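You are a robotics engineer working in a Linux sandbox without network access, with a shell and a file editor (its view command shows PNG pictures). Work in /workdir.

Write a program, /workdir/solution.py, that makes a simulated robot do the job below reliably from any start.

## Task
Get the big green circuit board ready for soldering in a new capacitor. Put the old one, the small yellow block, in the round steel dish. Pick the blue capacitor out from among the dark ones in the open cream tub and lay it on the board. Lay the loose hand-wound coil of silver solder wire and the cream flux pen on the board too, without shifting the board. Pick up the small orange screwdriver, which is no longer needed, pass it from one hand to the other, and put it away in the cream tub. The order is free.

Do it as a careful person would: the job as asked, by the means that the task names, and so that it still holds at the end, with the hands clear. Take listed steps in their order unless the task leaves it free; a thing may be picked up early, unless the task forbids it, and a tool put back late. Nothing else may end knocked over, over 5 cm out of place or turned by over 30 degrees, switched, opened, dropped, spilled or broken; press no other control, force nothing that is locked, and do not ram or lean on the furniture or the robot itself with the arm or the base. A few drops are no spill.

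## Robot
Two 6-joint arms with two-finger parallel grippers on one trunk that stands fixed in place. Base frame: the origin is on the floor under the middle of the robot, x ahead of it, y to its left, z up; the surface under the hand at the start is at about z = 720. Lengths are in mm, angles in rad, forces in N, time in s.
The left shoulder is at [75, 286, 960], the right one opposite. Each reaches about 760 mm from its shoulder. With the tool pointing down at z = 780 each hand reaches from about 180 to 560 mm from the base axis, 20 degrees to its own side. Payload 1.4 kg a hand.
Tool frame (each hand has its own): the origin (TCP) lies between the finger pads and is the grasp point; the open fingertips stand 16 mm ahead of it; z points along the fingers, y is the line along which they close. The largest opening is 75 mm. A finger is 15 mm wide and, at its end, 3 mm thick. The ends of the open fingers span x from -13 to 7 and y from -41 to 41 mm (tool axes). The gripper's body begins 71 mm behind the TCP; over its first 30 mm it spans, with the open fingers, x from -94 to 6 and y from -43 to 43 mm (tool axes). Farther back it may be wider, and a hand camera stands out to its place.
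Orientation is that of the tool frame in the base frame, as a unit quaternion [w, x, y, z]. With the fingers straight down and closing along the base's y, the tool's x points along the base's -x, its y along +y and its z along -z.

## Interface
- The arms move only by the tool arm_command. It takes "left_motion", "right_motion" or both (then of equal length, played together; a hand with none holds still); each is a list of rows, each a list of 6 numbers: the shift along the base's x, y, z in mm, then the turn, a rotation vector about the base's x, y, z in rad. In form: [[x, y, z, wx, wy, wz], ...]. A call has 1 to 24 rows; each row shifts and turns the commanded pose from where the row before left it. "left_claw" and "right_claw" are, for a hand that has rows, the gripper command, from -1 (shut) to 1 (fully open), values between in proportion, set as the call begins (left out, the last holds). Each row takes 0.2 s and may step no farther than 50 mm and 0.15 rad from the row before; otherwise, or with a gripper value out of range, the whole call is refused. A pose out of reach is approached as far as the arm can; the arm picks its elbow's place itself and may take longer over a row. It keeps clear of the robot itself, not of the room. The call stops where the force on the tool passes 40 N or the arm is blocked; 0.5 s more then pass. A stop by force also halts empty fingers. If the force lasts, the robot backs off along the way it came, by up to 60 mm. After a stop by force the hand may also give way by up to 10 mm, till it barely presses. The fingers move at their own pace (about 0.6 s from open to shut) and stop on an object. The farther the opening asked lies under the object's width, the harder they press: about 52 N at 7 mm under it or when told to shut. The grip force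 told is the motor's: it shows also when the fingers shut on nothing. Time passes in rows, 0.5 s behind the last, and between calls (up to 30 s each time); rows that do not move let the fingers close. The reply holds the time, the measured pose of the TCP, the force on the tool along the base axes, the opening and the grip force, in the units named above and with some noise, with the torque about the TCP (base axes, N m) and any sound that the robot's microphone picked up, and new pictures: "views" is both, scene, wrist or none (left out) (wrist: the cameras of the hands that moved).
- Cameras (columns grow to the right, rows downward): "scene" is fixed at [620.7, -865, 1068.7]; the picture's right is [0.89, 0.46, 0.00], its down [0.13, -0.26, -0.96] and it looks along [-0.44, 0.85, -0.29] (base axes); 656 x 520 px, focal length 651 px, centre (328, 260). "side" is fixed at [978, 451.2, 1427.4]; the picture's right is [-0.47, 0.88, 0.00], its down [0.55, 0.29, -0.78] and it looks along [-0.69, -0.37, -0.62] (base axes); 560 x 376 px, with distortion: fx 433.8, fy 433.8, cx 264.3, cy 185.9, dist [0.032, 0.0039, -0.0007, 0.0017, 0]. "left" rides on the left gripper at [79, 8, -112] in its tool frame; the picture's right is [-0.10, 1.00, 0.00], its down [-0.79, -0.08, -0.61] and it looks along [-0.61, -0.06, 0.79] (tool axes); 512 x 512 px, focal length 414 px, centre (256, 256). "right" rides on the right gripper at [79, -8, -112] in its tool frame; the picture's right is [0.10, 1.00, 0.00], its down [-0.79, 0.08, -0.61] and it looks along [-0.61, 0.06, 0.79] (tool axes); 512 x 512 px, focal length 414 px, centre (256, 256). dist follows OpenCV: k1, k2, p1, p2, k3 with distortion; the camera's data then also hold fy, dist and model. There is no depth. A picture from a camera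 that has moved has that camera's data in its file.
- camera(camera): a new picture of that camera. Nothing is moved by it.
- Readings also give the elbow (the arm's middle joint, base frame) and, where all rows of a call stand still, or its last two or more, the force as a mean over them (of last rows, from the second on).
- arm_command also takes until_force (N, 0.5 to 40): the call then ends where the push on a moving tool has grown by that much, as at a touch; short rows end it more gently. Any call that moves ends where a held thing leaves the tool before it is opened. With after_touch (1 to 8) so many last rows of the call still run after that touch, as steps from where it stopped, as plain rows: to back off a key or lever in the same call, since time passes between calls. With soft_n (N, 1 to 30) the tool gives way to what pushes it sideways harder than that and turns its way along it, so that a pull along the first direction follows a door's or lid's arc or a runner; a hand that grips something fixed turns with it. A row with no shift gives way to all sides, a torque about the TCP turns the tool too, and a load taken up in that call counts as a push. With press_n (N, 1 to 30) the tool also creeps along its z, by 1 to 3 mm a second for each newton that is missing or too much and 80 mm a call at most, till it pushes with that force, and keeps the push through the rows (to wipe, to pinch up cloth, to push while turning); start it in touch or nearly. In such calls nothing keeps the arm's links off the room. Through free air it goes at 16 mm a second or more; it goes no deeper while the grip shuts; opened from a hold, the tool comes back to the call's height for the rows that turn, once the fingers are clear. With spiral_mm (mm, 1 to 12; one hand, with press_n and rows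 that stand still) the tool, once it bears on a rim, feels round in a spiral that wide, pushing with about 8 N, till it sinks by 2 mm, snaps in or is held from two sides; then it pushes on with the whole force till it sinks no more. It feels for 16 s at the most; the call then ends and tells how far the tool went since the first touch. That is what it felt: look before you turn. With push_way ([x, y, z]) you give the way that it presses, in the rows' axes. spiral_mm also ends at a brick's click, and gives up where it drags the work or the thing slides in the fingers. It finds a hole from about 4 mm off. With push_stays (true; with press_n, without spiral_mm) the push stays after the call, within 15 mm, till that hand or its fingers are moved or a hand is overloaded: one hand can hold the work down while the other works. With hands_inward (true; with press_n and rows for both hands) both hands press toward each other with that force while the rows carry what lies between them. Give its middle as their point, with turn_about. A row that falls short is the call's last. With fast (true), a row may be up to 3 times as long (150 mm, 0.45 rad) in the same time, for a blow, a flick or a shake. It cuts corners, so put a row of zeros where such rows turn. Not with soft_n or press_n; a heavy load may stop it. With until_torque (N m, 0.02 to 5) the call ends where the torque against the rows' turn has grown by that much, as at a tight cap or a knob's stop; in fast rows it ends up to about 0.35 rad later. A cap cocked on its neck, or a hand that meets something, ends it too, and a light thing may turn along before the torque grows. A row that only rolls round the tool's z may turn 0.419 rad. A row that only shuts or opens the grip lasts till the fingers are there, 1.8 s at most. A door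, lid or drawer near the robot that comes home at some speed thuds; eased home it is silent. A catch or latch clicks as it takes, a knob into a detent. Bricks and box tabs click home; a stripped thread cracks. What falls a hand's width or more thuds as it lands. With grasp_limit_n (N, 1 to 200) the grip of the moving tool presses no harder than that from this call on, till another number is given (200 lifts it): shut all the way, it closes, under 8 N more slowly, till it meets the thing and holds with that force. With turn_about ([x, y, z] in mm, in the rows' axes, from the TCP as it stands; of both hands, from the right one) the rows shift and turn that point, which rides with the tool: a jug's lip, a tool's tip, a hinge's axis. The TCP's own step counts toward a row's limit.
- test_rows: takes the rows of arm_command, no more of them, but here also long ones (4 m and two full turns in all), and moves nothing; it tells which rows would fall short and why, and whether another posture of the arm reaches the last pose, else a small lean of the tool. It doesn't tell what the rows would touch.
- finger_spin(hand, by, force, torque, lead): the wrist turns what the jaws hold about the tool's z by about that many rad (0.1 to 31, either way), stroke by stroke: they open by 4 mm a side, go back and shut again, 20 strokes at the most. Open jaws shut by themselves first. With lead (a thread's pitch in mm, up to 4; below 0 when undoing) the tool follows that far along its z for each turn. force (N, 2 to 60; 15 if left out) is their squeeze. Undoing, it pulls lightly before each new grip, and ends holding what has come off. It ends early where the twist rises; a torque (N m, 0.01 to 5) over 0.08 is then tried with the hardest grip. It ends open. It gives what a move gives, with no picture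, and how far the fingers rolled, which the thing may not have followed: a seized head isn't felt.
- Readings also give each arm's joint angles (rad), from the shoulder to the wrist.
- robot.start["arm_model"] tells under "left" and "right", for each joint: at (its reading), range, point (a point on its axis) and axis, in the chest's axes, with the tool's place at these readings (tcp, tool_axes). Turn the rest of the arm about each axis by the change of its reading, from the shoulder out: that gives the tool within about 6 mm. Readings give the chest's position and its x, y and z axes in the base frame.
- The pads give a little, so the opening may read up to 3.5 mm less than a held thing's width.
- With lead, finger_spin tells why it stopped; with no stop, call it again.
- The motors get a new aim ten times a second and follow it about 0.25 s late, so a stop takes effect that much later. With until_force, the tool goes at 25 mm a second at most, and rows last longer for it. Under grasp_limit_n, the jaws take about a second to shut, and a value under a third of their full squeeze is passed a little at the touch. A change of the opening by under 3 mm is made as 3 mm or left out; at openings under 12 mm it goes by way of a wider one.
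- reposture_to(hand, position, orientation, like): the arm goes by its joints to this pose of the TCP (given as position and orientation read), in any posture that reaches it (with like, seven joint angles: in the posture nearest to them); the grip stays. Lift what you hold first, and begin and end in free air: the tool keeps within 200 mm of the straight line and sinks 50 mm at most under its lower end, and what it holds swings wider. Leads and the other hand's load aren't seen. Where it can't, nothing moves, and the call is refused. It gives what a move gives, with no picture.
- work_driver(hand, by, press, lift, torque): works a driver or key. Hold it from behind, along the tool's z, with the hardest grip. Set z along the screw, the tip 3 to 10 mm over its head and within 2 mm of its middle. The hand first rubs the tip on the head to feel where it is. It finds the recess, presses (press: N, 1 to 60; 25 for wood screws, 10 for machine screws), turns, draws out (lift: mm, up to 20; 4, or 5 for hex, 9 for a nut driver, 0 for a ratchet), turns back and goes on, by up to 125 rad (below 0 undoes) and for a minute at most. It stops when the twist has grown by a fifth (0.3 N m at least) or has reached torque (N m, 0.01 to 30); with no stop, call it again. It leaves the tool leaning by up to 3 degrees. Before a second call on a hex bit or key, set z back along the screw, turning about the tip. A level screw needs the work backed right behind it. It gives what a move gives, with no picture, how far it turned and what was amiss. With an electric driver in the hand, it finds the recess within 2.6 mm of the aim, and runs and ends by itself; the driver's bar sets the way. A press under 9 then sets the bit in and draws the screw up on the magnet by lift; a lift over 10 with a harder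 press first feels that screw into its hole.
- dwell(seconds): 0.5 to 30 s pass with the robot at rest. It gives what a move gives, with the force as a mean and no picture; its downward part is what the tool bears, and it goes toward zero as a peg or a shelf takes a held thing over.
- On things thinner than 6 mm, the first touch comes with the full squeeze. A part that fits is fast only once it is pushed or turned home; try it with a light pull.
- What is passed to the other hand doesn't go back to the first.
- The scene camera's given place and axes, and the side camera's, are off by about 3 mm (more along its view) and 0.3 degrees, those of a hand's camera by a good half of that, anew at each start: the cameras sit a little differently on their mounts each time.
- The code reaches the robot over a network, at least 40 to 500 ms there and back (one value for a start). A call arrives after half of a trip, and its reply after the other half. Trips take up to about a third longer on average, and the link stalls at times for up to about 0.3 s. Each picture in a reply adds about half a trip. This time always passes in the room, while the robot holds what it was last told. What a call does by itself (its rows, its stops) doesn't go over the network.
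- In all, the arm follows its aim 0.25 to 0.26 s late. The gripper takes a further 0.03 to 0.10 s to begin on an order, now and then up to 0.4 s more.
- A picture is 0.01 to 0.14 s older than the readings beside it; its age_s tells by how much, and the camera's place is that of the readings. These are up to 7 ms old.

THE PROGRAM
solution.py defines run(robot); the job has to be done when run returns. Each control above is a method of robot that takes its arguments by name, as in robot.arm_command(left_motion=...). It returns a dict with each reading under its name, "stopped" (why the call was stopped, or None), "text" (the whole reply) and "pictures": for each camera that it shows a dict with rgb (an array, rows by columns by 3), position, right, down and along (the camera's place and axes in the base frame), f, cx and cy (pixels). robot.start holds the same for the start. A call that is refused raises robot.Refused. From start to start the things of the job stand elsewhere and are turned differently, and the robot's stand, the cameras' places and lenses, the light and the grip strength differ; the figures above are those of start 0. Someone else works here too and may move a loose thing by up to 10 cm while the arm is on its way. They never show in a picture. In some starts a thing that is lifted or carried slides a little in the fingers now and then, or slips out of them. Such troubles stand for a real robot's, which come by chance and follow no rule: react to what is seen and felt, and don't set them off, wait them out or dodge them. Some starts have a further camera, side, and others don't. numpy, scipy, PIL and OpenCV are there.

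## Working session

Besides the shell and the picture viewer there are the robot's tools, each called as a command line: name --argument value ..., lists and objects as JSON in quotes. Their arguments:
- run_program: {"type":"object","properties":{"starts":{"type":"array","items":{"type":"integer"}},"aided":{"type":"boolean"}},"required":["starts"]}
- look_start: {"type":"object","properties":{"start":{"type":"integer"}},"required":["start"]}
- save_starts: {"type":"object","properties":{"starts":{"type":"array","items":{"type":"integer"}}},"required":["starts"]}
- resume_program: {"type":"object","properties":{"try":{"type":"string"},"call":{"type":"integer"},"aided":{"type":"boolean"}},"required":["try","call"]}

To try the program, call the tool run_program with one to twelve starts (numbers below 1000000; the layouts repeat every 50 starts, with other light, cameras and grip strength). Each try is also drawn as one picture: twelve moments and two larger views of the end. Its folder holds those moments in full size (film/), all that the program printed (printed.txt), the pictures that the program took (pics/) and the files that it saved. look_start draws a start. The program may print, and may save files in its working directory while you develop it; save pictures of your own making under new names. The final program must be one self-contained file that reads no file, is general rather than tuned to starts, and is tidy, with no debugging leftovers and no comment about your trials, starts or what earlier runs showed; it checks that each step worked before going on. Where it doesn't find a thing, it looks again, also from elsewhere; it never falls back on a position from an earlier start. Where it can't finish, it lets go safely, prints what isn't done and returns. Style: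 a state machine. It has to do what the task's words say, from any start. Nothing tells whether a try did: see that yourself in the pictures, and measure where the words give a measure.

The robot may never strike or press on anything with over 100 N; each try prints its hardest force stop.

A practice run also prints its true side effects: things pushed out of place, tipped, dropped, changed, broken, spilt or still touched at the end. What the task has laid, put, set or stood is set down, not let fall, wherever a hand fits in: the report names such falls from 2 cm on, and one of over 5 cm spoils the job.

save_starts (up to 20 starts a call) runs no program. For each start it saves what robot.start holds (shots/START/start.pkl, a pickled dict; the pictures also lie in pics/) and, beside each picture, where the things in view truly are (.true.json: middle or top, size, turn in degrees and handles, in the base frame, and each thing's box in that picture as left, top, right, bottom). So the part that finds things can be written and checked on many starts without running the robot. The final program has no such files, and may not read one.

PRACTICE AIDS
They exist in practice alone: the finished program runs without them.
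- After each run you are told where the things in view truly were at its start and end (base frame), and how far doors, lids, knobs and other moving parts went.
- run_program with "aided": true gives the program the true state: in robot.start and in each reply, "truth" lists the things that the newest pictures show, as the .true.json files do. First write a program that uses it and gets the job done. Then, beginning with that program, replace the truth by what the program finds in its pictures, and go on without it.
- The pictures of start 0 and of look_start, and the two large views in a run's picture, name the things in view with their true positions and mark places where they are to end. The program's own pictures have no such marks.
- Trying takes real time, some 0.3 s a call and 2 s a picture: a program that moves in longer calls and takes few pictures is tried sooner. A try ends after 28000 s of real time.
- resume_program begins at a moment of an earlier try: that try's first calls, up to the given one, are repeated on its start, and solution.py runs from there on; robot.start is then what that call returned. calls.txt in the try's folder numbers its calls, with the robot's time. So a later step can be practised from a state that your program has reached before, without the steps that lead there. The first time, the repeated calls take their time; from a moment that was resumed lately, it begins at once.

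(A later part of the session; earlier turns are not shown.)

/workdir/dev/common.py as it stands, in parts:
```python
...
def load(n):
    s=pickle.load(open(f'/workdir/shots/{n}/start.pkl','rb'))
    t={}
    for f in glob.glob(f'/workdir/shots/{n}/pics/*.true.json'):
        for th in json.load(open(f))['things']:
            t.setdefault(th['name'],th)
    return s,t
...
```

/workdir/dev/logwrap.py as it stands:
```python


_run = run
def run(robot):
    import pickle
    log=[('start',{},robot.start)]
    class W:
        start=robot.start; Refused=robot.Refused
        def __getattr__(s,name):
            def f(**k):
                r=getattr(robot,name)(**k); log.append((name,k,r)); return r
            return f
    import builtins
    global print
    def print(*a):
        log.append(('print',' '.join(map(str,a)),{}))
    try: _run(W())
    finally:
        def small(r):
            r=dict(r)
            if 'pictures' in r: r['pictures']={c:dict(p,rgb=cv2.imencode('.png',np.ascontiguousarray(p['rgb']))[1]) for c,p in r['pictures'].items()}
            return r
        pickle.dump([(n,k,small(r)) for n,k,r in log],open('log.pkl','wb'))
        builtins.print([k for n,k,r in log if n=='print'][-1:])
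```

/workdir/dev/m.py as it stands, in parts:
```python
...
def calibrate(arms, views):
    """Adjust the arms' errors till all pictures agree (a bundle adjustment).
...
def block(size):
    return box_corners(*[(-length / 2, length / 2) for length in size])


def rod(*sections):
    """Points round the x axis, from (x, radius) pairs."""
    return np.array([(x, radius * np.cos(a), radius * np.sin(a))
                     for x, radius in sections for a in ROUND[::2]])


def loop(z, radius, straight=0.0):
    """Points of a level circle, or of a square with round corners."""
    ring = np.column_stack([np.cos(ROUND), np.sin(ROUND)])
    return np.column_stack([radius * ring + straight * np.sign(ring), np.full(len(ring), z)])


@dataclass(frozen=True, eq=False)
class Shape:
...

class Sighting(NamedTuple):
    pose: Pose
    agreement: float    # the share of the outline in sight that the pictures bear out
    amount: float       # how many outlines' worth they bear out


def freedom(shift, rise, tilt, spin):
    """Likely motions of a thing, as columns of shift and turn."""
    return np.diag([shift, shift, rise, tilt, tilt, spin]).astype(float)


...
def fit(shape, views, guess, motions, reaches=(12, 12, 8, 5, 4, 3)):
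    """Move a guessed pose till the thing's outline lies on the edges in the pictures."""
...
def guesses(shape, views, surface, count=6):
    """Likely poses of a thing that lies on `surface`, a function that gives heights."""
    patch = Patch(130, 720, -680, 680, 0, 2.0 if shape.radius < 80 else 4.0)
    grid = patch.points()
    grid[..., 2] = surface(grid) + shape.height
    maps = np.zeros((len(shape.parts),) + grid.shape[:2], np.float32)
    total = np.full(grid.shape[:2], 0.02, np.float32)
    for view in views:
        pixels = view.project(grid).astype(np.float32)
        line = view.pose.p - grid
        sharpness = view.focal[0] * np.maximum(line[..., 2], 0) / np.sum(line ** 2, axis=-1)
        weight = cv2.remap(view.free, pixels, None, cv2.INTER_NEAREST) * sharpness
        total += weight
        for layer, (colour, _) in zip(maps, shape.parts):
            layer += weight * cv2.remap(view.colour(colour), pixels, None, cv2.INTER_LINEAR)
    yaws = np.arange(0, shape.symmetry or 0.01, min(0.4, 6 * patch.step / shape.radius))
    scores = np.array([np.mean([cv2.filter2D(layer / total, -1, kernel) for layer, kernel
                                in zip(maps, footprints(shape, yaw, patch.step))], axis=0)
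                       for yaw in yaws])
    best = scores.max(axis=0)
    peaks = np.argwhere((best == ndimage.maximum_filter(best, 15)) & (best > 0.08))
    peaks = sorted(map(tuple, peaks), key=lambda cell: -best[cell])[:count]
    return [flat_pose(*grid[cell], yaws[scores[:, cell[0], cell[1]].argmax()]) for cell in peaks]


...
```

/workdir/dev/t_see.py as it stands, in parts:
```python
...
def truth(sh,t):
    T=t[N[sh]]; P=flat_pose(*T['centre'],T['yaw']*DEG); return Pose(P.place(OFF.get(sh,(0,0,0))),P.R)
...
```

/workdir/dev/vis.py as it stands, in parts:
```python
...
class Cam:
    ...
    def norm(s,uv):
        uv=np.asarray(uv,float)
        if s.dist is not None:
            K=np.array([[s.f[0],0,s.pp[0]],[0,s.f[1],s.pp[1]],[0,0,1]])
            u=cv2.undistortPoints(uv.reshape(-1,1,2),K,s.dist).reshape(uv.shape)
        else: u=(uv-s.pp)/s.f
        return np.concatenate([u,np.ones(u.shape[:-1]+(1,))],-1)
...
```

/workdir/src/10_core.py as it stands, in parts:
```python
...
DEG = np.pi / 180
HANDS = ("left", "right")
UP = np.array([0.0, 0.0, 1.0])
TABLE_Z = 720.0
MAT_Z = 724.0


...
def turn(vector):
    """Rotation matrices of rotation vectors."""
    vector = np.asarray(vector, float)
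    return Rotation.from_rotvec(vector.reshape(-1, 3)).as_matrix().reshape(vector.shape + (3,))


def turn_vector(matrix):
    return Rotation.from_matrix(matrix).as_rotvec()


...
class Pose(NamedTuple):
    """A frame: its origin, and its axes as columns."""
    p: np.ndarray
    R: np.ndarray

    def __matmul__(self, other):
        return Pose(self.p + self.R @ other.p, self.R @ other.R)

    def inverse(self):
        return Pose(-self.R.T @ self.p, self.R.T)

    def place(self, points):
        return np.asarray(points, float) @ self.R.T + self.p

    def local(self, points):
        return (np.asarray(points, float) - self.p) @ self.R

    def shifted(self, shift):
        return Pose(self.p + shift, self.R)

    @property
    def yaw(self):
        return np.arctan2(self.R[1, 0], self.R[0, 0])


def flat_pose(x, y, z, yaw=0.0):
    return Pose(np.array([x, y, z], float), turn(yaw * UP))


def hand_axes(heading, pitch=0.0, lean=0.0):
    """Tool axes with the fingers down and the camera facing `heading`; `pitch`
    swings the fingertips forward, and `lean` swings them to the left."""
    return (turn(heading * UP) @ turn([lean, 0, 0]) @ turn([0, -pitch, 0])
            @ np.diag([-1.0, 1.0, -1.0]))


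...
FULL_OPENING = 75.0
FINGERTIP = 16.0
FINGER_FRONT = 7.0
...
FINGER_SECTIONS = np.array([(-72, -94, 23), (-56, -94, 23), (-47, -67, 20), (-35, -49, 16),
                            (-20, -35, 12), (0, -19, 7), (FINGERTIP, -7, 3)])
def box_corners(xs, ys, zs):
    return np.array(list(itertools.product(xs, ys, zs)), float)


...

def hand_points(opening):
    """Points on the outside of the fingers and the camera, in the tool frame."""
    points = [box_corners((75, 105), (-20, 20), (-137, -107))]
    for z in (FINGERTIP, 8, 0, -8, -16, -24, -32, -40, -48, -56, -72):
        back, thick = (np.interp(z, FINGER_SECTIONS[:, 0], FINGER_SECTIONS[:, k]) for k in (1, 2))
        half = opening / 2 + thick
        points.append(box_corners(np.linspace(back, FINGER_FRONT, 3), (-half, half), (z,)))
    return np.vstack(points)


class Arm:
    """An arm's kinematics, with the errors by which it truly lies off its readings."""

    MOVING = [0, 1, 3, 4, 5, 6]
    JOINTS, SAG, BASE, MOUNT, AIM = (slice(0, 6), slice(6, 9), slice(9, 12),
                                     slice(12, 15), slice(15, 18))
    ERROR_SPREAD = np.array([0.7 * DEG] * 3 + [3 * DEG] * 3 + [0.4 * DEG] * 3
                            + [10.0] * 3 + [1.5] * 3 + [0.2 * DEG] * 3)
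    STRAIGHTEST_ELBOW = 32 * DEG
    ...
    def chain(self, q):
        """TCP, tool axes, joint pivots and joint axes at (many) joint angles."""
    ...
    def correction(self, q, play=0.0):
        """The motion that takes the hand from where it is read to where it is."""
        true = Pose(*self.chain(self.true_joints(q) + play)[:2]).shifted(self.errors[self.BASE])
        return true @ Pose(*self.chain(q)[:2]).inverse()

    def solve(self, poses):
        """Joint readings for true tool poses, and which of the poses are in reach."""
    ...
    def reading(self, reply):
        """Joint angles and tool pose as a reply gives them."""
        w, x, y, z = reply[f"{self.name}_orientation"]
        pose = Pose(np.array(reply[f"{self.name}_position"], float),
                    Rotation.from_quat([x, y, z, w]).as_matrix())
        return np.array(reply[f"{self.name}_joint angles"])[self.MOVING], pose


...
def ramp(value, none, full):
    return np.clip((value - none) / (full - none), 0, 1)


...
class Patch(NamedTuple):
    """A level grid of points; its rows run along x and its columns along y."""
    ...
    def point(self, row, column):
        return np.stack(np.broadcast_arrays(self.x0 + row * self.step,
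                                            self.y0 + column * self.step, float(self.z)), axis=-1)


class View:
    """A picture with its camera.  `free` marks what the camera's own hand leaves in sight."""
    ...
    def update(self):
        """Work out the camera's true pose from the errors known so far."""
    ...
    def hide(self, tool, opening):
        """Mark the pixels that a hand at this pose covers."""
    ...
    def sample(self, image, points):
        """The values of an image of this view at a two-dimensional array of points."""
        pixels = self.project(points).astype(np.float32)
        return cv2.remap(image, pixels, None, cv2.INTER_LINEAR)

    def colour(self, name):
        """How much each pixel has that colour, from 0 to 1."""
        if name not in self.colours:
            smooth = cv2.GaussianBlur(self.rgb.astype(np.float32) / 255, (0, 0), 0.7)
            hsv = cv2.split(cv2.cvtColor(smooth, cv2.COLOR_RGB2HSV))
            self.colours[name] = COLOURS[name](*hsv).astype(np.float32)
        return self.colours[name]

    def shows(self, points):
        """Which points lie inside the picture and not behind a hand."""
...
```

```bash
cd /workdir/src && python - <<'E'
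import re
s=open('10_core.py').read()
old=s[s.index('def hand_points'):s.index('class Arm:')]
new='''def hand_points(opening):
    """Points on the outside of the fingers and the camera, in the tool frame."""
    points = [box_corners((75, 105), (-20, 20), (-137, -107))]
    for z in np.arange(FINGERTIP, -73, -8):
        back, thick = (np.interp(z, FINGER_SECTIONS[:, 0], FINGER_SECTIONS[:, k]) for k in (1, 2))
        half = opening / 2 + thick
        across = np.linspace(back, FINGER_FRONT, 2 + int(-back / 12))
        points.append(box_corners(across, (-half, half), (z,)))
    return np.vstack(points)


'''
s=s.replace(old,new)
s=s.replace('''    @property
    def yaw(self):''','''    def rolled(self, angle):
        """This frame turned about its own x axis."""
        return Pose(self.p, self.R @ turn([angle, 0, 0]))

    def at_height(self, z):
        return self.shifted((z - self.p[2]) * UP)

    @property
    def yaw(self):''')
s=s.replace("MAT_Z = 724.0\n","TRAVEL_Z = 836.0\n")
open('10_core.py','w').write(s)

s=open('25_see.py').read()
old=s[s.index('@dataclass(frozen=True, eq=False)'):s.index('class Sighting')]
new='''class Hold(NamedTuple):
    """A way to grip a thing: where along it, with the hand turned how, over what width."""
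    along: float
    heading: float
    width: float


def holds(along, *widths):
    """Holds from evenly spaced sides, given the widths over half a turn."""
    return tuple(Hold(along, k * np.pi / len(widths), width) for k, width in enumerate(widths * 2))


@dataclass(frozen=True, eq=False)
class Shape:
    """A thing as convex parts of one colour each, in its own frame."""
    name: str
    parts: tuple
    height: float       # of its origin over what it rests on
    symmetry: float     # the turn after which it looks the same; 0 if it is round
    holds: tuple = ()
    slack: float = 2.0  # how far its outline may lie from the model's
    hole: float = 0.0   # radius of a middle that one sees through

    @property
    def points(self):
        return np.vstack([points for _, points in self.parts])

    @property
    def radius(self):
        return np.linalg.norm(self.points[:, :2], axis=1).max()


OLD_CAPACITOR = Shape("yellow capacitor", (("yellow", block((30, 20, 14))),), 7, np.pi,
                      holds(0, 20, 30))
NEW_CAPACITOR = Shape("blue capacitor", (("blue", block((44, 36, 18))),), 9, np.pi,
                      holds(0, 36, 44))
COIL = Shape("coil of solder", (("pale", loop(0, 23)),), 4, 0, holds(0, *[47] * 12),
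             slack=3.5, hole=13)
PEN = Shape("flux pen", (("cream", rod((-57.5, 10.5), (-20, 9))),
                         ("pale", rod((-20, 6.5), (57.5, 5.5)))), 8, 2 * np.pi, holds(-2, 13))
SCREWDRIVER = Shape("screwdriver",
                    (("orange", rod((-65.5, 4.5), (-62, 6.3), (-8, 6.3), (9, 4.5))),
                     ("pale", rod((9, 1.5), (65.5, 1.2)))), 6.3, 2 * np.pi,
                    holds(-50, 12) + holds(-8, 12))
DISH = Shape("steel dish", (("pale", loop(0, 44.5)),), 40, 0, slack=2.5)
TUB = Shape("tub", (("pale", np.vstack([loop(0, 30, 58), loop(-6, 30, 58), loop(-69, 22, 54)])),),
            69.5, np.pi / 2, slack=3.0)
BOARD = Shape("circuit board", (("green", block((180, 350, 0))),), 24.5, np.pi, slack=3.0)

BLOCKS = (OLD_CAPACITOR, NEW_CAPACITOR)
RODS = (PEN, SCREWDRIVER)
GOALS = (BOARD, TUB, DISH)


'''
s=s.replace(old,new)
s=s.replace('''    """Likely poses of a thing that lies on `surface`, a function that gives heights."""''','''    """Likely poses, with their scores, of a thing on `surface`, a function that gives heights."""''')
s=s.replace('''    return [flat_pose(*grid[cell], yaws[scores[:, cell[0], cell[1]].argmax()]) for cell in peaks]''','''    return [(flat_pose(*grid[cell], yaws[scores[:, cell[0], cell[1]].argmax()]), best[cell])
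            for cell in peaks]''')
open('25_see.py','w').write(s)
E
cat > 30_body.py <<'E'
# --------------------------------------------------------------------------
# Moving the robot, in true poses
# --------------------------------------------------------------------------

class Setback(Exception):
    """A step has not worked; the message says what was seen or felt."""


def way(start, end):
    """The shift and the turn from one pose to another."""
    return np.r_[end.p - start.p, turn_vector(end.R @ start.R.T)]


def moved(pose, step):
    return Pose(pose.p + step[:3], turn(step[3:]) @ pose.R)


class Body:
    """Commands the arms and keeps their latest readings."""

    MAX_ROWS = 24
    ROW_TURN = 0.13

    def __init__(self, robot):
        self.robot = robot
        self.reply = robot.start
        self.arms = {hand: Arm(hand, robot.start) for hand in HANDS}
        self.command = {hand: self.arms[hand].reading(self.reply)[1] for hand in HANDS}
        self.fixed_cameras = [camera for camera in robot.start["pictures"] if camera not in HANDS]
        self.camera_errors = {}

    def pose(self, hand):
        joints, read = self.arms[hand].reading(self.reply)
        return self.arms[hand].correction(joints) @ read

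    def opening(self, hand):
        return self.reply[f"{hand}_gripper_width"]

    def view_of(self, camera, picture):
        view = View(picture, self.arms.get(camera), self.reply)
        if camera in self.fixed_cameras:
            view.play = self.camera_errors.setdefault(camera, view.play)
            view.update()
        for hand in HANDS:
            if hand != camera:
                view.hide(self.pose(hand), self.opening(hand))
        return view

    def look(self, *cameras):
        return [self.view_of(camera, self.robot.camera(camera=camera)["pictures"][camera])
                for camera in cameras]

    def rows_for(self, steps, stride):
        steps = np.reshape(steps, (-1, 2, 3))
        return int(np.max(np.linalg.norm(steps, axis=2) / [stride, self.ROW_TURN])) + 1

    def follow(self, paths, stride, **options):
        """Lead the commanded poses through waypoints.  Tells whether nothing stopped them."""
        rows = []
        for poses in zip(*paths.values()):
            steps = np.array([way(self.command[hand], pose) for hand, pose in zip(paths, poses)])
            count = self.rows_for(steps, stride)
            rows += [steps / count] * count
            self.command.update(zip(paths, poses))
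        for part in np.array_split(rows, -(-len(rows) // self.MAX_ROWS)):
            motions = {f"{hand}_motion": part[:, k].tolist() for k, hand in enumerate(paths)}
            self.reply = self.robot.arm_command(**motions, **options)
            if self.reply["stopped"]:
                self.command.update({hand: self.arms[hand].reading(self.reply)[1] for hand in paths})
                return False
        return True

    def swing(self, goals, stride=32.0):
        """Take hands to poses by turning their joints evenly, at evenly changing height."""
        ends = {hand: np.array([self.arms[hand].reading(self.reply)[0],
                                self.arms[hand].solve([goal])[0][0]])
                for hand, goal in goals.items()}
        count = 3 + int(max(np.abs(end - start).max() for start, end in ends.values()) / 0.16)
        shares = np.linspace(0, 1, count + 1)[1:]
        shares -= 0.07 * np.sin(2 * np.pi * shares)
        blend = np.column_stack([1 - shares, shares])
        paths = {}
        for hand, joints in ends.items():
            places, axes = self.arms[hand].chain(blend @ joints)[:2]
            places[:, 2] = blend @ self.arms[hand].chain(joints)[0][:, 2]
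            paths[hand] = list(map(Pose, places, axes))
        return self.follow(paths, stride)

    def steer(self, hand, goal, stride=15.0, **options):
        """Move a hand in a straight line by what it lacks of a pose."""
        command = moved(self.command[hand], way(self.pose(hand), goal))
        return self.follow({hand: [command]}, stride, **options)

    def set_opening(self, hand, opening, **options):
        claw = float(np.clip(2 * opening / FULL_OPENING - 1, -1, 1))
        self.follow({hand: [self.command[hand]] * 2}, 1.0, **{f"{hand}_claw": claw}, **options)


E
cat > 35_bench.py <<'E'
# --------------------------------------------------------------------------
# The bench: where things are and how much room they leave
# --------------------------------------------------------------------------

def box_gap(points, half):
    """Signed distances from a box that is centred on the origin."""
    beyond = np.abs(points) - half
    return np.linalg.norm(np.maximum(beyond, 0), axis=-1) + np.minimum(beyond.max(axis=-1), 0)


class Wall(NamedTuple):
    """The wall of a vessel, in the frame of its rim: a square with round corners."""
    straight: float
    rim_radius: float
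    floor_radius: float
    depth: float
    thickness: float

    def beyond(self, points):
        radius = np.interp(points[..., 2], (-self.depth, 0), (self.floor_radius, self.rim_radius))
        return box_gap(points[..., :2], self.straight) - radius

    def gap(self, points):
        return np.hypot(self.beyond(points), np.maximum(points[..., 2], 0)) - self.thickness / 2


WALLS = {TUB: Wall(54, 30, 21, 66.5, 5), DISH: Wall(0, 43, 37, 38, 3)}
BOARD_HALF = BOARD.points.max(axis=0)[:2]
PLINTH_MIDDLE, PLINTH_HALF = np.array([60, 0, 823]), np.array([100, 435, 27])
TUB_FLOOR = Patch(-80, 81, -80, 81, -56, 2.0)


class Bench:
    def __init__(self):
        self.poses = {}
        self.level = TABLE_Z
        self.clutter = None

    def inset(self, goal, points):
        """How far points lie inside the outline of the board or of a vessel."""
        local = self.poses[goal].local(points) * [1, 1, 0]
        return -(WALLS[goal].beyond(local) if goal in WALLS else box_gap(local[..., :2], BOARD_HALF))

    def floor(self, goal):
        """The frame of the face on which the board or a vessel bears things."""
        pose = self.poses[goal]
        return Pose(pose.place(-WALLS[goal].depth * UP), pose.R) if goal in WALLS else pose

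    def support(self, point):
        """The board or vessel under a point, if any."""
        return next((goal for goal in GOALS if goal in self.poses and self.inset(goal, point) > 0),
                    None)

    def ground(self, points):
        """The height of the face under each point."""
        heights = np.full(points.shape[:-1], self.level)
        for goal in self.poses.keys() & GOALS:
            floor = self.floor(goal)
            plane = points[..., 2] - floor.local(points)[..., 2] / floor.R[2, 2]
            heights = np.where(self.inset(goal, points) > 0, plane, heights)
        return heights

    def room(self, points, without=()):
        """The distance from each point to the nearest thing, the table aside."""
        gaps = [box_gap(points - PLINTH_MIDDLE, PLINTH_HALF) - 10]
        for shape in self.poses.keys() - without:
            local = self.poses[shape].local(points)
            if shape in WALLS:
                gaps.append(WALLS[shape].gap(local))
            elif shape is BOARD:
                gaps.append(box_gap(local + 25 * UP, np.r_[BOARD_HALF, 25]))
            else:
                gaps.append(box_gap(local, np.maximum(shape.points.max(axis=0), shape.height)))
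        return np.min(gaps, axis=0)

    def map_clutter(self, views):
        """Note where the tub's floor is covered, from 0 (bare) to 1."""
        tub, grid = self.poses[TUB], TUB_FLOOR.points()
        points = tub.place(grid)
        seen = np.full(grid.shape[:2], 0.05)
        covered = 0.3 * seen
        for view in views:
            eye = tub.local(view.pose.p)
            at_rim = grid + (eye - grid) * TUB_FLOOR.z / (TUB_FLOOR.z - eye[2])
            visible = view.shows(points) & (WALLS[TUB].beyond(at_rim) < -6)
            if visible.mean() > 0.3:
                shade = ndimage.grey_opening(view.sample(view.rgb[..., 1], points), 5)
                dark = ramp(shade / (1 + np.percentile(shade[visible], 70)), 0.75, 0.5)
                weight = visible * view.focal[0] / np.linalg.norm(eye)
                seen += weight
                covered += weight * np.maximum(dark, view.sample(view.colour("blue"), points))
        self.clutter = ndimage.gaussian_filter((covered / seen) ** 2, 2.5)

    def clutter_under(self, points):
        cells = (self.poses[TUB].local(points)[..., :2] - TUB_FLOOR.x0) / TUB_FLOOR.step
        return ndimage.map_coordinates(self.clutter, np.moveaxis(cells, -1, 0), order=1,
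                                       mode="nearest")

    def resting(self, shape, pose):
        """The pose with the tilt of the board or the dish, if the thing lies there."""
        support = None if shape in GOALS else self.support(pose.p)
        if support is None:
            return pose
        face = self.poses[support]
        return Pose(pose.p, face.R @ turn((pose.yaw - face.yaw) * UP))

    def confirm(self, shape, views, pose):
        """Take note of a thing if the pictures show it at about that pose."""
        sighting = fit(shape, views, pose, freedom(6, 1, 0.003, 0.15))
        if sighting.agreement > 0.45 and sighting.amount > 0.25:
            self.poses[shape] = sighting.pose
            return True
        return False

    def search(self, shape, views):
        """Take note of a thing if the pictures show it anywhere."""
        def surface(points):
            if shape in GOALS:
                return self.level
            heap = 20 * (self.inset(TUB, points) > 0) if TUB in self.poses else 0
            return self.ground(points) + heap

        found = []
        for guess, score in guesses(shape, views, surface):
            rise = 15 if shape not in GOALS and self.support(guess.p) is TUB else 4
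            tilt = 0.1 if shape in (BOARD, DISH) else 0.003
            sighting = fit(shape, views, self.resting(shape, guess), freedom(20, rise, tilt, 0.5))
            if sighting.agreement > 0.45 and sighting.amount > 0.8:
                found.append((score * sighting.agreement, sighting.pose))
        if found:
            self.poses[shape] = max(found, key=lambda entry: entry[0])[1]
        return bool(found)


E
cat > 40_plan.py <<'E'
# --------------------------------------------------------------------------
# Planning: how to take a thing, where to pass it over and where to lay it
# --------------------------------------------------------------------------

PITCHES = np.array([-20, -10, 0, 10, 20, 25, 30, 35, 40]) * DEG
SLIMMEST_PITCH = 20 * DEG
GRASP_PLAY = 24.0       # how much wider than a thing the fingers open to take it
RELEASE_PLAY = 10.0     # and to let go of it
CROSSING = 110 * DEG    # between the hands when they pass a thing over


@dataclass(eq=False)
class Errand:
    thing: Shape
    goal: Shape
    station: float = 0.0    # its place on the board, to the left of the middle
    pass_over: bool = False
    taker: str = None       # the hand that it has been passed to
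    setbacks: int = 0
    done: bool = False


class Contact(NamedTuple):
    """A hand at a thing, to take it or to let it go."""
    cost: float
    hand: str
    hold: Hold
    thing: Pose
    tool: Pose

    @property
    def grip(self):
        """The tool's pose in the thing's frame."""
        return self.thing.inverse() @ self.tool


def other(hand):
    return HANDS[1 - HANDS.index(hand)]


def cheapest(options, count=1):
    return sorted((option for option in options if option[0] < np.inf),
                  key=lambda option: option[0])[:count]


def crowding(gap, wanted=14.0):
    return np.where(gap > 1, (np.maximum(wanted - gap, 0) / 6) ** 2, np.inf)


def grip_at(hold, pitch, depth):
    """The tool in a thing's frame, with the thing's middle `depth` short of the fingertips."""
    axes = hand_axes(hold.heading, pitch)
    return Pose([hold.along, 0, 0] - axes @ [-0.35 * depth, 0, FINGERTIP - depth], axes)


def lowest_point(tool, opening):
    tips = tool.place(box_corners((-FINGER_FRONT, FINGER_FRONT),
                                  (-opening / 2 - 3, opening / 2 + 3), (FINGERTIP,)))
    return tips[tips[:, 2].argmin()]


class Planner:
    def __init__(self, arms, bench):
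        self.arms = arms
        self.bench = bench

    def strain(self, hand, tools):
        """The cost of poses for an arm: little, unless a joint is near its end."""
        arm = self.arms[hand]
        joints, reached = arm.solve(tools)
        margin = np.minimum(joints - arm.limits[0], arm.limits[1] - joints)
        return np.where(reached, np.sum(ramp(margin, 0.4, 0) ** 2, axis=1), np.inf)

    def rate(self, contacts, play, without):
        """Contacts of one hand, cheapest first, with the cost of reach and room added."""
        if not contacts:
            return []
        shapes = {hold: hand_points(hold.width + play) for hold in {c.hold for c in contacts}}
        points = np.array([c.tool.place(shapes[c.hold]) for c in contacts])
        costs = crowding(self.bench.room(points, without).min(axis=1))
        for tools in ([c.tool for c in contacts], [c.tool.at_height(TRAVEL_Z) for c in contacts]):
            costs += self.strain(contacts[0].hand, tools) / 2
        return cheapest([c._replace(cost=c.cost + cost) for c, cost in zip(contacts, costs)], None)

    def grasps(self, thing, hand):
        pose = self.bench.poses[thing]
        tips = pose.p[2] - thing.height + (3 if thing in BLOCKS else 0)
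        leans = (0, -8 * DEG, 8 * DEG) if thing in RODS else (0,)
        contacts = []
        for hold, pitch, lean in itertools.product(thing.holds, PITCHES, leans):
            frame = pose.rolled(lean)
            heights = [lowest_point(frame @ grip_at(hold, pitch, depth), hold.width + GRASP_PLAY)[2]
                       for depth in (30, -10)]
            tool = frame @ grip_at(hold, pitch, np.interp(tips, heights, (30, -10)))
            cost = ((pitch - SLIMMEST_PITCH) / 0.4) ** 2 + (lean / 0.1) ** 2 + hold.width / 40
            contacts.append(Contact(cost, hand, hold, frame, tool))
        return self.rate(contacts, GRASP_PLAY, {thing} | {self.bench.support(pose.p)} & {BOARD})

    def rests_on_board(self, errand):
        board = self.bench.poses[BOARD]
        wanted = errand.station * np.sign(board.R[1, 1])
        uphill = np.arctan2(board.R[2, 1], board.R[2, 0])
        yaws = uphill + (np.arange(-20, 21, 10) if errand.thing in RODS
                         else np.arange(0, 360, 15)) * DEG
        for yaw, x, y in itertools.product(yaws, range(-45, 46, 15), range(-135, 136, 15)):
            rest = flat_pose(x, y, errand.thing.height, yaw)
            edge = -box_gap(rest.place(errand.thing.points)[:, :2], BOARD_HALF).max()
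            cost = (x / 40) ** 2 + ((y - wanted) / 50) ** 2 + crowding(edge, 20) / 3
            yield cost + (errand.thing in RODS) * ((yaw - uphill) / 0.3) ** 2, yaw, rest

    def rests_in_vessel(self, errand):
        wall, floor = WALLS[errand.goal], self.bench.floor(errand.goal)
        span = np.arange(-wall.straight - 10, wall.straight + 11, 4 if wall.straight else 5)
        places = box_corners(span, span, (errand.thing.height,))
        axis = np.outer(np.linspace(-1, 1, 14), [errand.thing.radius, 0, 0])
        for yaw in np.arange(0, 360, 5 if errand.goal is TUB else 15) * DEG:
            axes = turn(yaw * UP)
            points = places[:, None] + errand.thing.points @ axes.T - wall.depth * UP
            gaps = -wall.beyond(points).max(axis=1) - wall.thickness / 2
            if errand.goal is TUB:
                clutter = self.bench.clutter_under(floor.place(places[:, None] + axis @ axes.T))
                costs = crowding(gaps, 8) + 12 * clutter.mean(axis=1)
            else:
                costs = crowding(gaps, 20)
            yield from ((cost, yaw, Pose(place, axes)) for cost, place in zip(costs, places))

    def rests(self, errand):
        """Poses in which the thing would be where it belongs: a few for each turn, with costs."""
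        floor, points = self.bench.floor(errand.goal), errand.thing.points
        options = (self.rests_on_board if errand.goal is BOARD else self.rests_in_vessel)(errand)
        rests = []
        for _, group in itertools.groupby(options, key=lambda option: option[1]):
            group = [(cost, floor @ rest) for cost, _, rest in group if cost < np.inf]
            if group:
                gaps = self.bench.room(np.array([rest.place(points) for _, rest in group]),
                                       {errand.thing, errand.goal}).min(axis=1)
                rests += cheapest([(cost + crowding(gap, 20), rest)
                                   for (cost, rest), gap in zip(group, gaps)],
                                  8 if errand.goal is TUB else 30)
        return cheapest(rests, 400)

    def set_downs(self, errand, rests, held):
        """The ways to lay a held thing down, cheapest first."""
        leans = np.array([0, -10, 10, -20, 20, -30, 30] if errand.thing in RODS else [0]) * DEG
        contacts = []
        for lean in leans:
            roll = flat_pose(0, 0, 0).rolled(lean)
            grip = roll @ held.grip
            drop = max(0, -lowest_point(grip, held.hold.width + RELEASE_PLAY)[2]
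                       - errand.thing.height)
            extra = (lean / 0.5) ** 2 + (drop / (10 if errand.goal is TUB else 2)) ** 2
            for cost, rest in rests:
                rest = rest.shifted(drop * UP)
                contacts.append(Contact(cost + extra, held.hand, held.hold, rest @ roll, rest @ grip))
        if errand.goal is TUB:
            tips = box_corners((-7, 7), (-14, 14), (FINGERTIP,))
            clutter = self.bench.clutter_under(np.array([c.tool.place(tips) for c in contacts]))
            contacts = [c._replace(cost=c.cost + 3 * covered.mean())
                        for c, covered in zip(contacts, clutter)]
        return self.rate(contacts, RELEASE_PLAY, {errand.thing, BOARD})

    def best_with_set_down(self, errand, contacts):
        """Of ways to take a thing, the one that costs least together with laying it down."""
        rests, best = self.rests(errand), []
        for contact in cheapest(contacts, None):
            if not rests or best and contact.cost + rests[0][0] > best[0].cost - 0.3:
                break
            best = cheapest(best + [contact._replace(cost=contact.cost + set_down.cost)
                                    for set_down in self.set_downs(errand, rests, contact)[:1]])
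        return best

    def grasp(self, errand):
        hands = [errand.taker] if errand.taker else HANDS
        grasps = [grasp for hand in hands for grasp in self.grasps(errand.thing, hand)]
        if errand.pass_over and not errand.taker:
            best = cheapest(grasps)
            if best:
                taking = self.taking(errand, other(best[0].hand), errand.thing.holds)
                best = cheapest(grasp for grasp in grasps if grasp.hand == best[0].hand
                                and grasp.hold.along != taking.hold.along) or best
        else:
            best = self.best_with_set_down(errand, grasps)
        if not best:
            raise Setback("no hand can take it and bring it to its place")
        return best[0]

    def set_down(self, errand, held):
        options = self.set_downs(errand, self.rests(errand), held)
        if not options:
            raise Setback("its place is out of reach")
        return options[0]

    def taking(self, errand, hand, free_holds):
        """How the second hand had best hold a thing that is passed to it."""
        origin = flat_pose(0, 0, 0)
        best = self.best_with_set_down(errand, [
            Contact(((pitch - SLIMMEST_PITCH) / 0.2) ** 2, hand, hold, origin,
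                    grip_at(hold, pitch, 9))
            for hold in free_holds for pitch in np.array([10, 20, 30]) * DEG])
        if not best:
            raise Setback("the other hand cannot bring it to its place")
        return best[0]

    def meeting(self, errand, held):
        """The giver's pose and the taker's contact for passing a rod over."""
        taking = self.taking(errand, other(held.hand),
                             [hold for hold in errand.thing.holds
                              if hold.along != held.hold.along and hold.heading == held.hold.heading])
        side = (1 if held.hand == "right" else -1) * np.cos(held.hold.heading)
        sites = [flat_pose(x, y, TRAVEL_Z + 14, held.hold.heading + yaw * DEG).rolled(side * lean * DEG)
                 for x, y, yaw, lean in itertools.product(range(340, 461, 30), range(-240, 241, 40),
                                                          (-15, 0, 15), (45, 55, 65))]
        turned = [site.rolled(-side * CROSSING) for site in sites]
        costs = (self.strain(held.hand, [site @ held.grip for site in sites])
                 + self.strain(taking.hand, [site @ taking.grip for site in turned])
                 + [np.sum(((site.p[:2] - (400, 0)) / 200) ** 2) + site.R[1, 0] ** 2
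                    + (abs(site.R[2, 1]) - np.sin(CROSSING / 2)) ** 2 for site in sites])
        best = np.argmin(costs)
        if costs[best] == np.inf:
            raise Setback("the hands cannot meet")
        return (sites[best] @ held.grip,
                taking._replace(thing=turned[best], tool=turned[best] @ taking.grip))


E
cd ../dev && cat > mk.sh <<'E'
cd /workdir
cat src/*.py > dev/m.py
cat src/*.py dev/logwrap.py $1 > solution.py
E
sh mk.sh; cat > t_plan.py <<'E'
from common import *; from m import *; from t_see import N,truth
import time,sys
def true_bench(n):
    s,t=load(n); B=Bench()
    for sh in N: B.poses[sh]=truth(sh,t)
    P=B.poses[BOARD]; B.poses[BOARD]=Pose(P.p,P.R@turn([0.077,-0.036,0]))
    g=B.poses[TUB].place(TUB_FLOOR.points()); c=np.zeros(g.shape[:2]); t0=load(0)[1]; T0=truth(TUB,t0)
    for k,th in t0.items():
        if 'capacitor' in k and 'yellow' not in k:
            c=np.maximum(c,box_gap(flat_pose(*th['centre'],th['yaw']*DEG).local(T0.place(TUB_FLOOR.points()))[...,:2],np.array(th['size'][:2])/2)<(th['foot_top_z'][1]-735)/4)
    B.clutter=ndimage.gaussian_filter(c,2.5)
    return {h:Arm(h,s) for h in HANDS},B
def ang(tool):
    return np.array(Rotation.from_matrix(tool.R@np.diag([-1,1,-1])).as_euler('ZXY',degrees=True)*[1,1,-1]).round()[[0,2,1]].astype(int)
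if __name__=='__main__':
  for n in range(int(sys.argv[1]),int(sys.argv[2])):
    A,B=true_bench(n); P=Planner(A,B); out=[]; t0=time.time()
    for e in [Errand(COIL,BOARD,90),Errand(NEW_CAPACITOR,BOARD,10),Errand(PEN,BOARD,-90),Errand(OLD_CAPACITOR,DISH),Errand(SCREWDRIVER,TUB,pass_over=True)]:
        try:
            g=P.grasp(e); txt='%s%.1f%s'%(g.hand[0],g.cost,ang(g.tool))
            if e.pass_over:
                _,g=P.meeting(e,g); txt+=' %d'%g.hold.along
            d=P.set_down(e,g); B.poses[e.thing]=d.thing
            txt+='>%.1f%s'%(d.cost,B.floor(e.goal).local(d.thing.p)[:2].round().astype(int))
            if e.thing in RODS: txt+=str(ang(d.tool))
        except Setback as x: txt='FAIL '+str(x)
        out.append(' '.join(txt.split()))
    print(n,' | '.join(out),'%.0fs'%(time.time()-t0))
E
export OMP_NUM_THREADS=1; (timeout 550 python t_plan.py 0 12 > o1.txt 2>&1 & timeout 550 python t_plan.py 12 24 > o2.txt 2>&1; wait); cat o1.txt o2.txt
```

```text
0 l1.2[95 20 0]>0.0[ 0 -90] | l1.8[-138 0 0]>0.0[ 0 -15] | r8.8[-81 0 -8]>2.1[ 30 105][46 -5 9] | r1.9[-3 20 0]>1.4[0 0] | r1.1[18 0 0] -8>2.7[28 4][-108 20 0] 22s
1 l1.2[-66 20 0]>0.0[ 0 90] | r1.3[122 30 0]>0.1[0 0] | r0.3[32 20 0]>0.0[ 0 -90][74 25 0] | r1.9[-20 20 0]>1.4[0 0] | r1.1[6 0 0] -8>3.9[20 12][-48 20 0] 19s
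2 l1.2[-2 20 0]>0.0[ 0 -90] | l3.9[25 35 0]>0.0[ 0 -15] | r1.8[-98 25 0]>0.8[ 15 105][65 20 0] | r2.2[47 20 0]>1.7[0 0] | r0.3[40 20 0] -8>2.2[28 4][-125 20 0] 21s
3 l1.2[-71 20 0]>0.0[ 0 -90] | r1.7[120 30 0]>0.6[15 15] | FAIL no hand can take it and bring it to its place | r1.9[-74 20 0]>1.4[0 0] | r0.3[45 20 0] -8>2.7[28 4][-31 20 0] 26s
4 l1.2[-60 20 0]>0.0[ 0 -90] | l1.2[-21 30 0]>0.0[ 0 -15] | r9.8[-116 25 -8]>6.6[ 15 105][29 20 28] | r1.9[86 20 0]>1.4[0 0] | r3.3[ 49 -20 0] -8>3.3[ 0 12][-66 20 0] 30s
5 l1.2[-62 20 0]>0.0[ 0 90] | r1.5[37 25 0]>0.0[0 0] | r0.7[-37 10 0]>0.1[ 15 -90][65 15 0] | r1.9[70 20 0]>1.4[0 0] | r0.3[51 20 0] -8>2.7[28 4][-114 20 0] 17s
6 l1.2[-59 20 0]>0.0[ 0 90] | l1.8[-116 0 0]>0.0[ 0 15] | r1.6[-98 25 0]>0.5[-15 -90][59 30 0] | r1.9[40 20 0]>1.4[0 0] | r0.3[63 20 0] -8>2.1[28 4][-87 20 0] 16s
7 l1.2[-28 20 0]>0.0[ 0 90] | r1.8[144 30 0]>0.1[0 0] | FAIL no hand can take it and bring it to its place | r1.9[60 20 0]>1.4[0 0] | r1.1[-62 0 0] -8>3.3[32 8][-12 20 0] 25s
8 l1.2[-54 20 0]>0.0[ 0 90] | l1.8[-71 0 0]>0.0[ 0 15] | FAIL no hand can take it and bring it to its place | r3.6[-7 20 0]>2.9[5 0] | r0.5[ 5 10 0] -8>3.4[ 0 12][-116 20 0] 19s
9 l1.2[-62 20 0]>0.0[ 0 -90] | r2.3[111 30 0]>1.2[15 30] | r3.6[-11 20 0]>0.4[ 0 105][45 15 -1] | r1.9[80 20 0]>1.4[0 0] | r0.3[-53 20 0] -8>2.1[28 4][-39 20 0] 23s
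10 l1.2[-45 20 0]>0.0[ 0 -90] | l1.8[-41 0 0]>0.0[ 0 -15] | r1.5[-30 40 0]>0.5[ 15 105][73 35 0] | r1.9[-65 20 0]>1.4[0 0] | r0.3[-5 20 0] -8>2.1[28 4][-12 20 0] 23s
11 l1.2[-45 20 0]>0.0[ 0 90] | l1.2[-54 30 0]>0.0[ 0 15] | FAIL no hand can take it and bring it to its place | r4.1[37 30 0]>3.4[0 0] | r0.3[-69 20 0] -8>2.3[24 0][-25 20 0] 25s
12 l1.2[-67 20 0]>0.0[ 0 90] | l1.2[-38 30 0]>0.0[ 0 15] | r0.9[95 10 0]>0.0[ 0 -90][65 15 0] | r1.9[15 20 0]>1.4[0 0] | r0.3[42 20 0] -8>2.7[28 4][-8 20 0] 21s
13 l1.2[-71 20 0]>0.0[ 0 -90] | l1.2[-51 30 0]>0.0[ 0 -15] | FAIL no hand can take it and bring it to its place | r2.5[39 20 0]>1.4[0 0] | r0.3[58 20 0] -8>3.7[12 -8][-156 20 0] 21s
14 l1.2[-31 20 0]>0.0[ 0 90] | l1.2[-40 30 0]>0.0[ 0 15] | r0.8[-94 20 0]>0.2[-15 -90][62 25 0] | r2.5[25 20 0]>2.0[0 0] | r0.3[-16 20 0] -8>2.3[24 0][-11 20 0] 20s
15 l1.2[-68 20 0]>0.0[ 0 -90] | l1.4[-141 30 0]>0.0[ 0 -15] | l2.8[-110 20 8]>0.0[ 0 90][76 15 0] | r1.9[95 20 0]>1.4[0 0] | r0.3[79 20 0] -8>2.3[24 0][-112 20 0] 23s
16 l1.2[71 20 0]>0.0[ 0 -90] | l1.4[-144 30 0]>0.0[ 0 -15] | r1.4[63 40 0]>0.3[15 90][65 35 0] | r1.9[81 20 0]>1.4[0 0] | r0.4[-44 20 0] -8>2.3[24 0][-115 20 0] 19s
17 l1.2[-72 20 0]>0.0[ 0 90] | l1.2[-44 30 0]>0.0[ 0 15] | r0.6[-103 10 0]>0.0[ 0 -90][61 15 0] | r1.9[92 20 0]>1.4[0 0] | r0.3[-97 20 0] -8>2.9[24 0][-15 20 0] 20s
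18 l1.2[76 20 0]>0.0[ 0 90] | l1.2[-134 30 0]>0.0[ 0 15] | l6.9[-177 -20 8]>0.0[ 0 -90][ 77 -15 0] | r1.9[42 20 0]>1.4[0 0] | r1.1[-41 0 0] -8>2.3[24 0][-105 20 0] 19s
19 l1.2[-54 20 0]>0.0[ 0 -90] | l1.2[22 30 0]>0.0[ 0 -15] | r0.8[82 25 0]>0.4[ 0 105][64 20 0] | r1.9[79 20 0]>1.4[0 0] | r0.3[-98 20 0] -8>2.7[28 4][-129 20 0] 18s
20 l1.2[-80 20 0]>0.0[ 0 -90] | l1.2[-95 30 0]>0.0[ 0 -15] | r4.0[-80 25 8]>0.8[ 15 105][70 20 0] | r1.9[57 20 0]>1.4[0 0] | r0.3[-39 20 0] -8>2.3[24 0][-65 20 0] 26s
21 l1.2[-91 20 0]>0.0[ 0 -90] | l1.2[-143 30 0]>0.0[ 0 -15] | l4.3[-53 35 0]>0.0[ 0 90][-112 40 0] | r1.9[-11 20 0]>1.4[0 0] | r1.6[84 10 0] -8>2.7[28 4][-113 20 0] 19s
22 l1.2[ 9 25 0]>0.0[ 0 90] | l1.8[-48 0 0]>0.0[ 0 15] | FAIL no hand can take it and bring it to its place | r5.7[75 30 0]>4.8[0 5] | r0.3[-30 20 0] -8>2.1[28 4][-18 20 0] 31s
23 l1.2[-55 20 0]>0.0[ 0 -90] | l1.2[-37 30 0]>0.0[ 0 -15] | r1.1[ 9 35 0]>0.3[ 0 90][72 30 1] | r1.9[23 20 0]>1.4[0 0] | r0.3[-43 20 0] -8>2.7[28 4][-8 10 0] 25s
```

```bash
cd /workdir/src && python - <<'E'
s=open('40_plan.py').read()
s=s.replace('''        yaws = uphill + (np.arange(-20, 21, 10) if errand.thing in RODS
                         else np.arange(0, 360, 15)) * DEG
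''','''        yaws = uphill + np.arange(0, 360, 15) * DEG
''')
s=s.replace('''            yield cost + (errand.thing in RODS) * ((yaw - uphill) / 0.3) ** 2, yaw, rest''','''            if errand.thing in RODS:
                cost += 20 * np.sin(yaw - uphill) ** 2 + 1 - np.cos(yaw - uphill)
            yield cost, yaw, rest''')
s=s.replace("8 if errand.goal is TUB else 30)\n        return cheapest(rests, 400)","6 if errand.goal is TUB else 40)\n        return cheapest(rests, 200 if errand.thing in RODS else 400)")
open('40_plan.py','w').write(s)
E
cat > 50_job.py <<'E'
# --------------------------------------------------------------------------
# The job, as a state machine
# --------------------------------------------------------------------------

def hand_pose(x, y, z, heading, pitch):
    return Pose(np.array([x, y, z], float), hand_axes(heading * DEG, pitch * DEG))


# Stops from which the hand cameras see the whole bench, with the wrists turned many ways.
SURVEY = [dict(left=hand_pose(*left), right=hand_pose(*right)) for left, right in (
    ((330, 130, 950, -80, 0), (250, -420, 960, -20, 0)),
    ((430, 60, 930, -30, 12), (300, -480, 960, 65, 0)),
    ((260, 250, 960, 0, 0), (430, -400, 930, 10, 5)),
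    ((290, 220, 960, 75, 0), (270, -260, 960, -85, 0)),
    ((450, 330, 930, 10, 5), (470, -170, 930, 10, 10)),
    ((480, 400, 880, -30, 20), (400, -20, 930, 55, 18)),
    ((380, 450, 930, -70, 0), (330, -170, 950, 80, 0)))]
PARKED = dict(left=hand_pose(260, 500, 940, 0, 0), right=hand_pose(260, -500, 940, 0, 0))

HOVER = 45.0
TOUCH_FORCE = 6.0
MAX_SETBACKS = 5


class State(enum.Enum):
    SURVEY = enum.auto()
    CHOOSE = enum.auto()
    FIND = enum.auto()
    AIM = enum.auto()
    GRASP = enum.auto()
    PASS_OVER = enum.auto()
    CARRY = enum.auto()
    SET_DOWN = enum.auto()
    CHECK = enum.auto()
    RECOVER = enum.auto()
    FINISH = enum.auto()
    DONE = enum.auto()


class Job:
    """Each state is the method of its name and returns the next state."""

    def __init__(self, robot):
        self.body = Body(robot)
        self.bench = Bench()
        self.planner = Planner(self.body.arms, self.bench)
        self.errands = [Errand(OLD_CAPACITOR, DISH), Errand(COIL, BOARD, station=90),
                        Errand(NEW_CAPACITOR, BOARD, station=15), Errand(PEN, BOARD, station=-90),
                        Errand(SCREWDRIVER, TUB, pass_over=True)]
        self.errand = None
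        self.plan = None    # the contact that is to be made next
        self.held = None    # the contact by which a hand holds the thing

    def run(self):
        state = State.SURVEY
        while state is not State.DONE:
            try:
                state = getattr(self, state.name.lower())()
            except Setback as setback:
                print(f"{self.errand.thing.name}: {setback}")
                state = State.RECOVER

    # Motions

    def rise(self, hand, z=TRAVEL_Z):
        pose = self.body.pose(hand)
        if pose.p[2] < z - 12:
            self.body.steer(hand, pose.at_height(z))

    def travel(self, goals):
        for hand in goals:
            self.rise(hand)
        goals = {hand: goal for hand, goal in goals.items()
                 if self.body.rows_for(way(self.body.pose(hand), goal), 20) > 1}
        if goals and not self.body.swing(goals):
            self.check_hold()
            raise Setback(f"the arm was stopped on its way: {self.body.reply['stopped']}")
        self.check_hold()

    def go_above(self, contact):
        self.travel({other(contact.hand): PARKED[other(contact.hand)]})
        self.travel({contact.hand: contact.tool.at_height(TRAVEL_Z)})

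    def lower(self, hand, goal, slack):
        """Go gently to a pose; a touch may end the way up to `slack` short of it."""
        for _ in range(3):
            free = self.body.steer(hand, goal, 5.0, until_force=TOUCH_FORCE)
            self.check_hold()
            if free or np.linalg.norm(self.body.pose(hand).p - goal.p) < slack:
                return
        raise Setback("the hand met something on its way")

    def grips(self, contact):
        width = self.body.opening(contact.hand)
        return 0.7 * contact.hold.width - 3 < width < contact.hold.width + 9

    def check_hold(self):
        if self.held and not self.grips(self.held):
            self.held = None
            raise Setback("it has slipped from the fingers")

    def views_from(self, hand):
        return self.body.look(hand, *self.body.fixed_cameras)

    # States

    def survey(self):
        body = self.body
        views = [body.view_of(*item) for item in body.robot.start["pictures"].items()]
        for stop in SURVEY:
            body.swing(stop)
            views += body.look(*HANDS)
        calibrate(list(body.arms.values()), views)
        for shape in GOALS + tuple(errand.thing for errand in self.errands):
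            self.bench.search(shape, views)
        self.bench.map_clutter(views)
        return State.CHOOSE

    def choose(self):
        self.errand = next((errand for errand in self.errands
                            if not errand.done and errand.setbacks < MAX_SETBACKS), None)
        if self.errand is None:
            return State.FINISH
        known = {self.errand.thing, self.errand.goal} <= self.bench.poses.keys()
        return State.AIM if known else State.FIND

    def find(self):
        self.travel(PARKED)
        views = self.body.look(*self.body.fixed_cameras)
        for stop in SURVEY:
            self.body.swing(stop)
            views += self.body.look(*HANDS)
        for shape in (self.errand.goal, self.errand.thing):
            if not self.bench.search(shape, views):
                raise Setback(f"the {shape.name} is not in sight")
        return State.AIM

    def aim(self):
        thing = self.errand.thing
        self.plan = plan = self.planner.grasp(self.errand)
        self.go_above(plan)
        self.body.set_opening(plan.hand, plan.hold.width + GRASP_PLAY + 8)
        self.lower(plan.hand, plan.tool.shifted(HOVER * UP), 5)
        expected = self.bench.poses[thing]
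        if not self.bench.confirm(thing, self.body.look(plan.hand), expected):
            raise Setback("it is no longer where it was")
        change = self.bench.poses[thing] @ expected.inverse()
        self.plan = plan._replace(thing=change @ plan.thing, tool=change @ plan.tool)
        return State.GRASP

    def grasp(self):
        plan, body = self.plan, self.body
        body.set_opening(plan.hand, plan.hold.width + GRASP_PLAY)
        self.lower(plan.hand, plan.tool.shifted(22 * UP), 4)
        press = 0 if self.errand.thing in BLOCKS else 9
        self.lower(plan.hand, plan.tool.shifted(-press * UP), press + 5)
        reached = body.pose(plan.hand)
        body.set_opening(plan.hand, 0)
        if not self.grips(plan):
            raise Setback("the fingers did not close on it")
        grip = Pose(plan.thing.local(reached.p), plan.grip.R)
        grip = grip.shifted(-grip.R[:, 1] * (grip.R[:, 1] @ grip.p))
        self.held = plan._replace(thing=reached @ grip.inverse(), tool=reached)
        self.rise(plan.hand)
        self.check_hold()
        return State.PASS_OVER if self.errand.pass_over and not self.errand.taker else State.CARRY

    def pass_over(self):
        body, giver = self.body, self.held.hand
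        offer, taking = self.planner.meeting(self.errand, self.held)
        self.travel({giver: offer})
        body.steer(giver, offer)
        body.set_opening(taking.hand, 40)
        back = -taking.tool.R[:, 2]
        self.travel({taking.hand: taking.tool.shifted(90 * back)})
        self.lower(taking.hand, taking.tool.shifted(40 * back), 5)
        body.look(*HANDS, *body.fixed_cameras)
        self.lower(taking.hand, taking.tool, 5)
        body.set_opening(taking.hand, 0)
        body.look(*HANDS, *body.fixed_cameras)
        if not self.grips(taking):
            body.set_opening(taking.hand, 40)
            body.steer(taking.hand, taking.tool.shifted(90 * back))
            raise Setback("the other hand did not close on it")
        self.held, self.errand.taker = taking, taking.hand
        body.set_opening(giver, 40)
        body.steer(giver, offer.shifted(-90 * offer.R[:, 2]))
        self.check_hold()
        return State.CARRY

    def carry(self):
        self.plan = self.planner.set_down(self.errand, self.held)
        self.go_above(self.plan)
        self.views_from(self.held.hand)
        return State.SET_DOWN

    def set_down(self):
        plan, body = self.plan, self.body
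        self.lower(plan.hand, plan.tool.shifted(60 * UP), 4)
        self.lower(plan.hand, plan.tool.shifted(15 * UP), 8)
        self.lower(plan.hand, plan.tool, 18)
        self.held = None
        body.set_opening(plan.hand, plan.hold.width + RELEASE_PLAY)
        body.steer(plan.hand, plan.tool.shifted(HOVER * UP), 8)
        return State.CHECK

    def check(self):
        views = self.views_from(self.plan.hand)
        self.bench.poses[self.errand.thing] = self.plan.thing
        self.bench.confirm(self.errand.thing, views[:1], self.plan.thing)
        self.rise(self.plan.hand)
        self.errand.done = True
        return State.CHOOSE

    def recover(self):
        self.errand.setbacks += 1
        if self.held and self.errand.setbacks < MAX_SETBACKS:
            return State.PASS_OVER if self.errand.pass_over and not self.errand.taker else State.CARRY
        if self.plan:
            self.body.set_opening(self.plan.hand, self.plan.hold.width + GRASP_PLAY)
        self.held = self.errand.taker = None
        self.bench.poses.pop(self.errand.thing, None)
        return State.CHOOSE

    def finish(self):
        self.travel(PARKED)
        self.body.look(*self.body.fixed_cameras)
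        for errand in self.errands:
            if not errand.done:
                print(f"Not done: the {errand.thing.name} is not at the {errand.goal.name}.")
        return State.DONE


def run(robot):
    Job(robot).run()
E
cd ../dev && cat > logwrap.py <<'E'


_run = run
def run(robot):
    import pickle, builtins, traceback
    log=[('start',{},robot.start)]
    class W:
        start=robot.start; Refused=robot.Refused
        def __getattr__(s,name):
            def f(**k):
                r=getattr(robot,name)(**k); log.append((name,k,r)); return r
            return f
    global print, fit
    said=[]
    def print(*a):
        log.append(('print',' '.join(map(str,a)),{})); said.append(log[-1][1][:110])
    def plain(c): return c and dict(hand=c.hand,hold=tuple(c.hold),thing=tuple(c.thing),tool=tuple(c.tool),cost=c.cost)
    def wrap(name):
        f=getattr(Job,name); f=getattr(f,'inner',f)
        def g(self):
            log.append(('state',dict(name=name,thing=self.errand and self.errand.thing.name,plan=plain(self.plan),held=plain(self.held),
                poses={s.name:tuple(p) for s,p in self.bench.poses.items()},level=self.bench.level,errors={h:a.errors.copy() for h,a in self.body.arms.items()},cams={c:e.copy() for c,e in self.body.camera_errors.items()}),{}))
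            return f(self)
        g.inner=f; setattr(Job,name,g)
    for st in State:
        if st is not State.DONE: wrap(st.name.lower())
    _fit=getattr(fit,'inner',fit)
    def fit(shape,views,guess,*a,**k):
        s=_fit(shape,views,guess,*a,**k); log.append(('fit',dict(thing=shape.name,n=len(views),guess=tuple(guess),pose=tuple(s.pose),agreement=s.agreement,amount=s.amount),{})); return s
    fit.inner=_fit
    try: _run(W())
    finally:
        def small(r):
            r=dict(r)
            if 'pictures' in r: r['pictures']={c:dict(p,rgb=cv2.imencode('.png',np.ascontiguousarray(p['rgb']))[1]) for c,p in r['pictures'].items()}
            return r
        pickle.dump([(n,k,small(r)) for n,k,r in log],open('log.pkl','wb'))
        builtins.print(said[:8])
E
sh mk.sh; df -h /workdir | tail -1; du -sh ../runs
```

```text
/dev/vda        252G  2.0G   80G   3% /
392M	../runs
```

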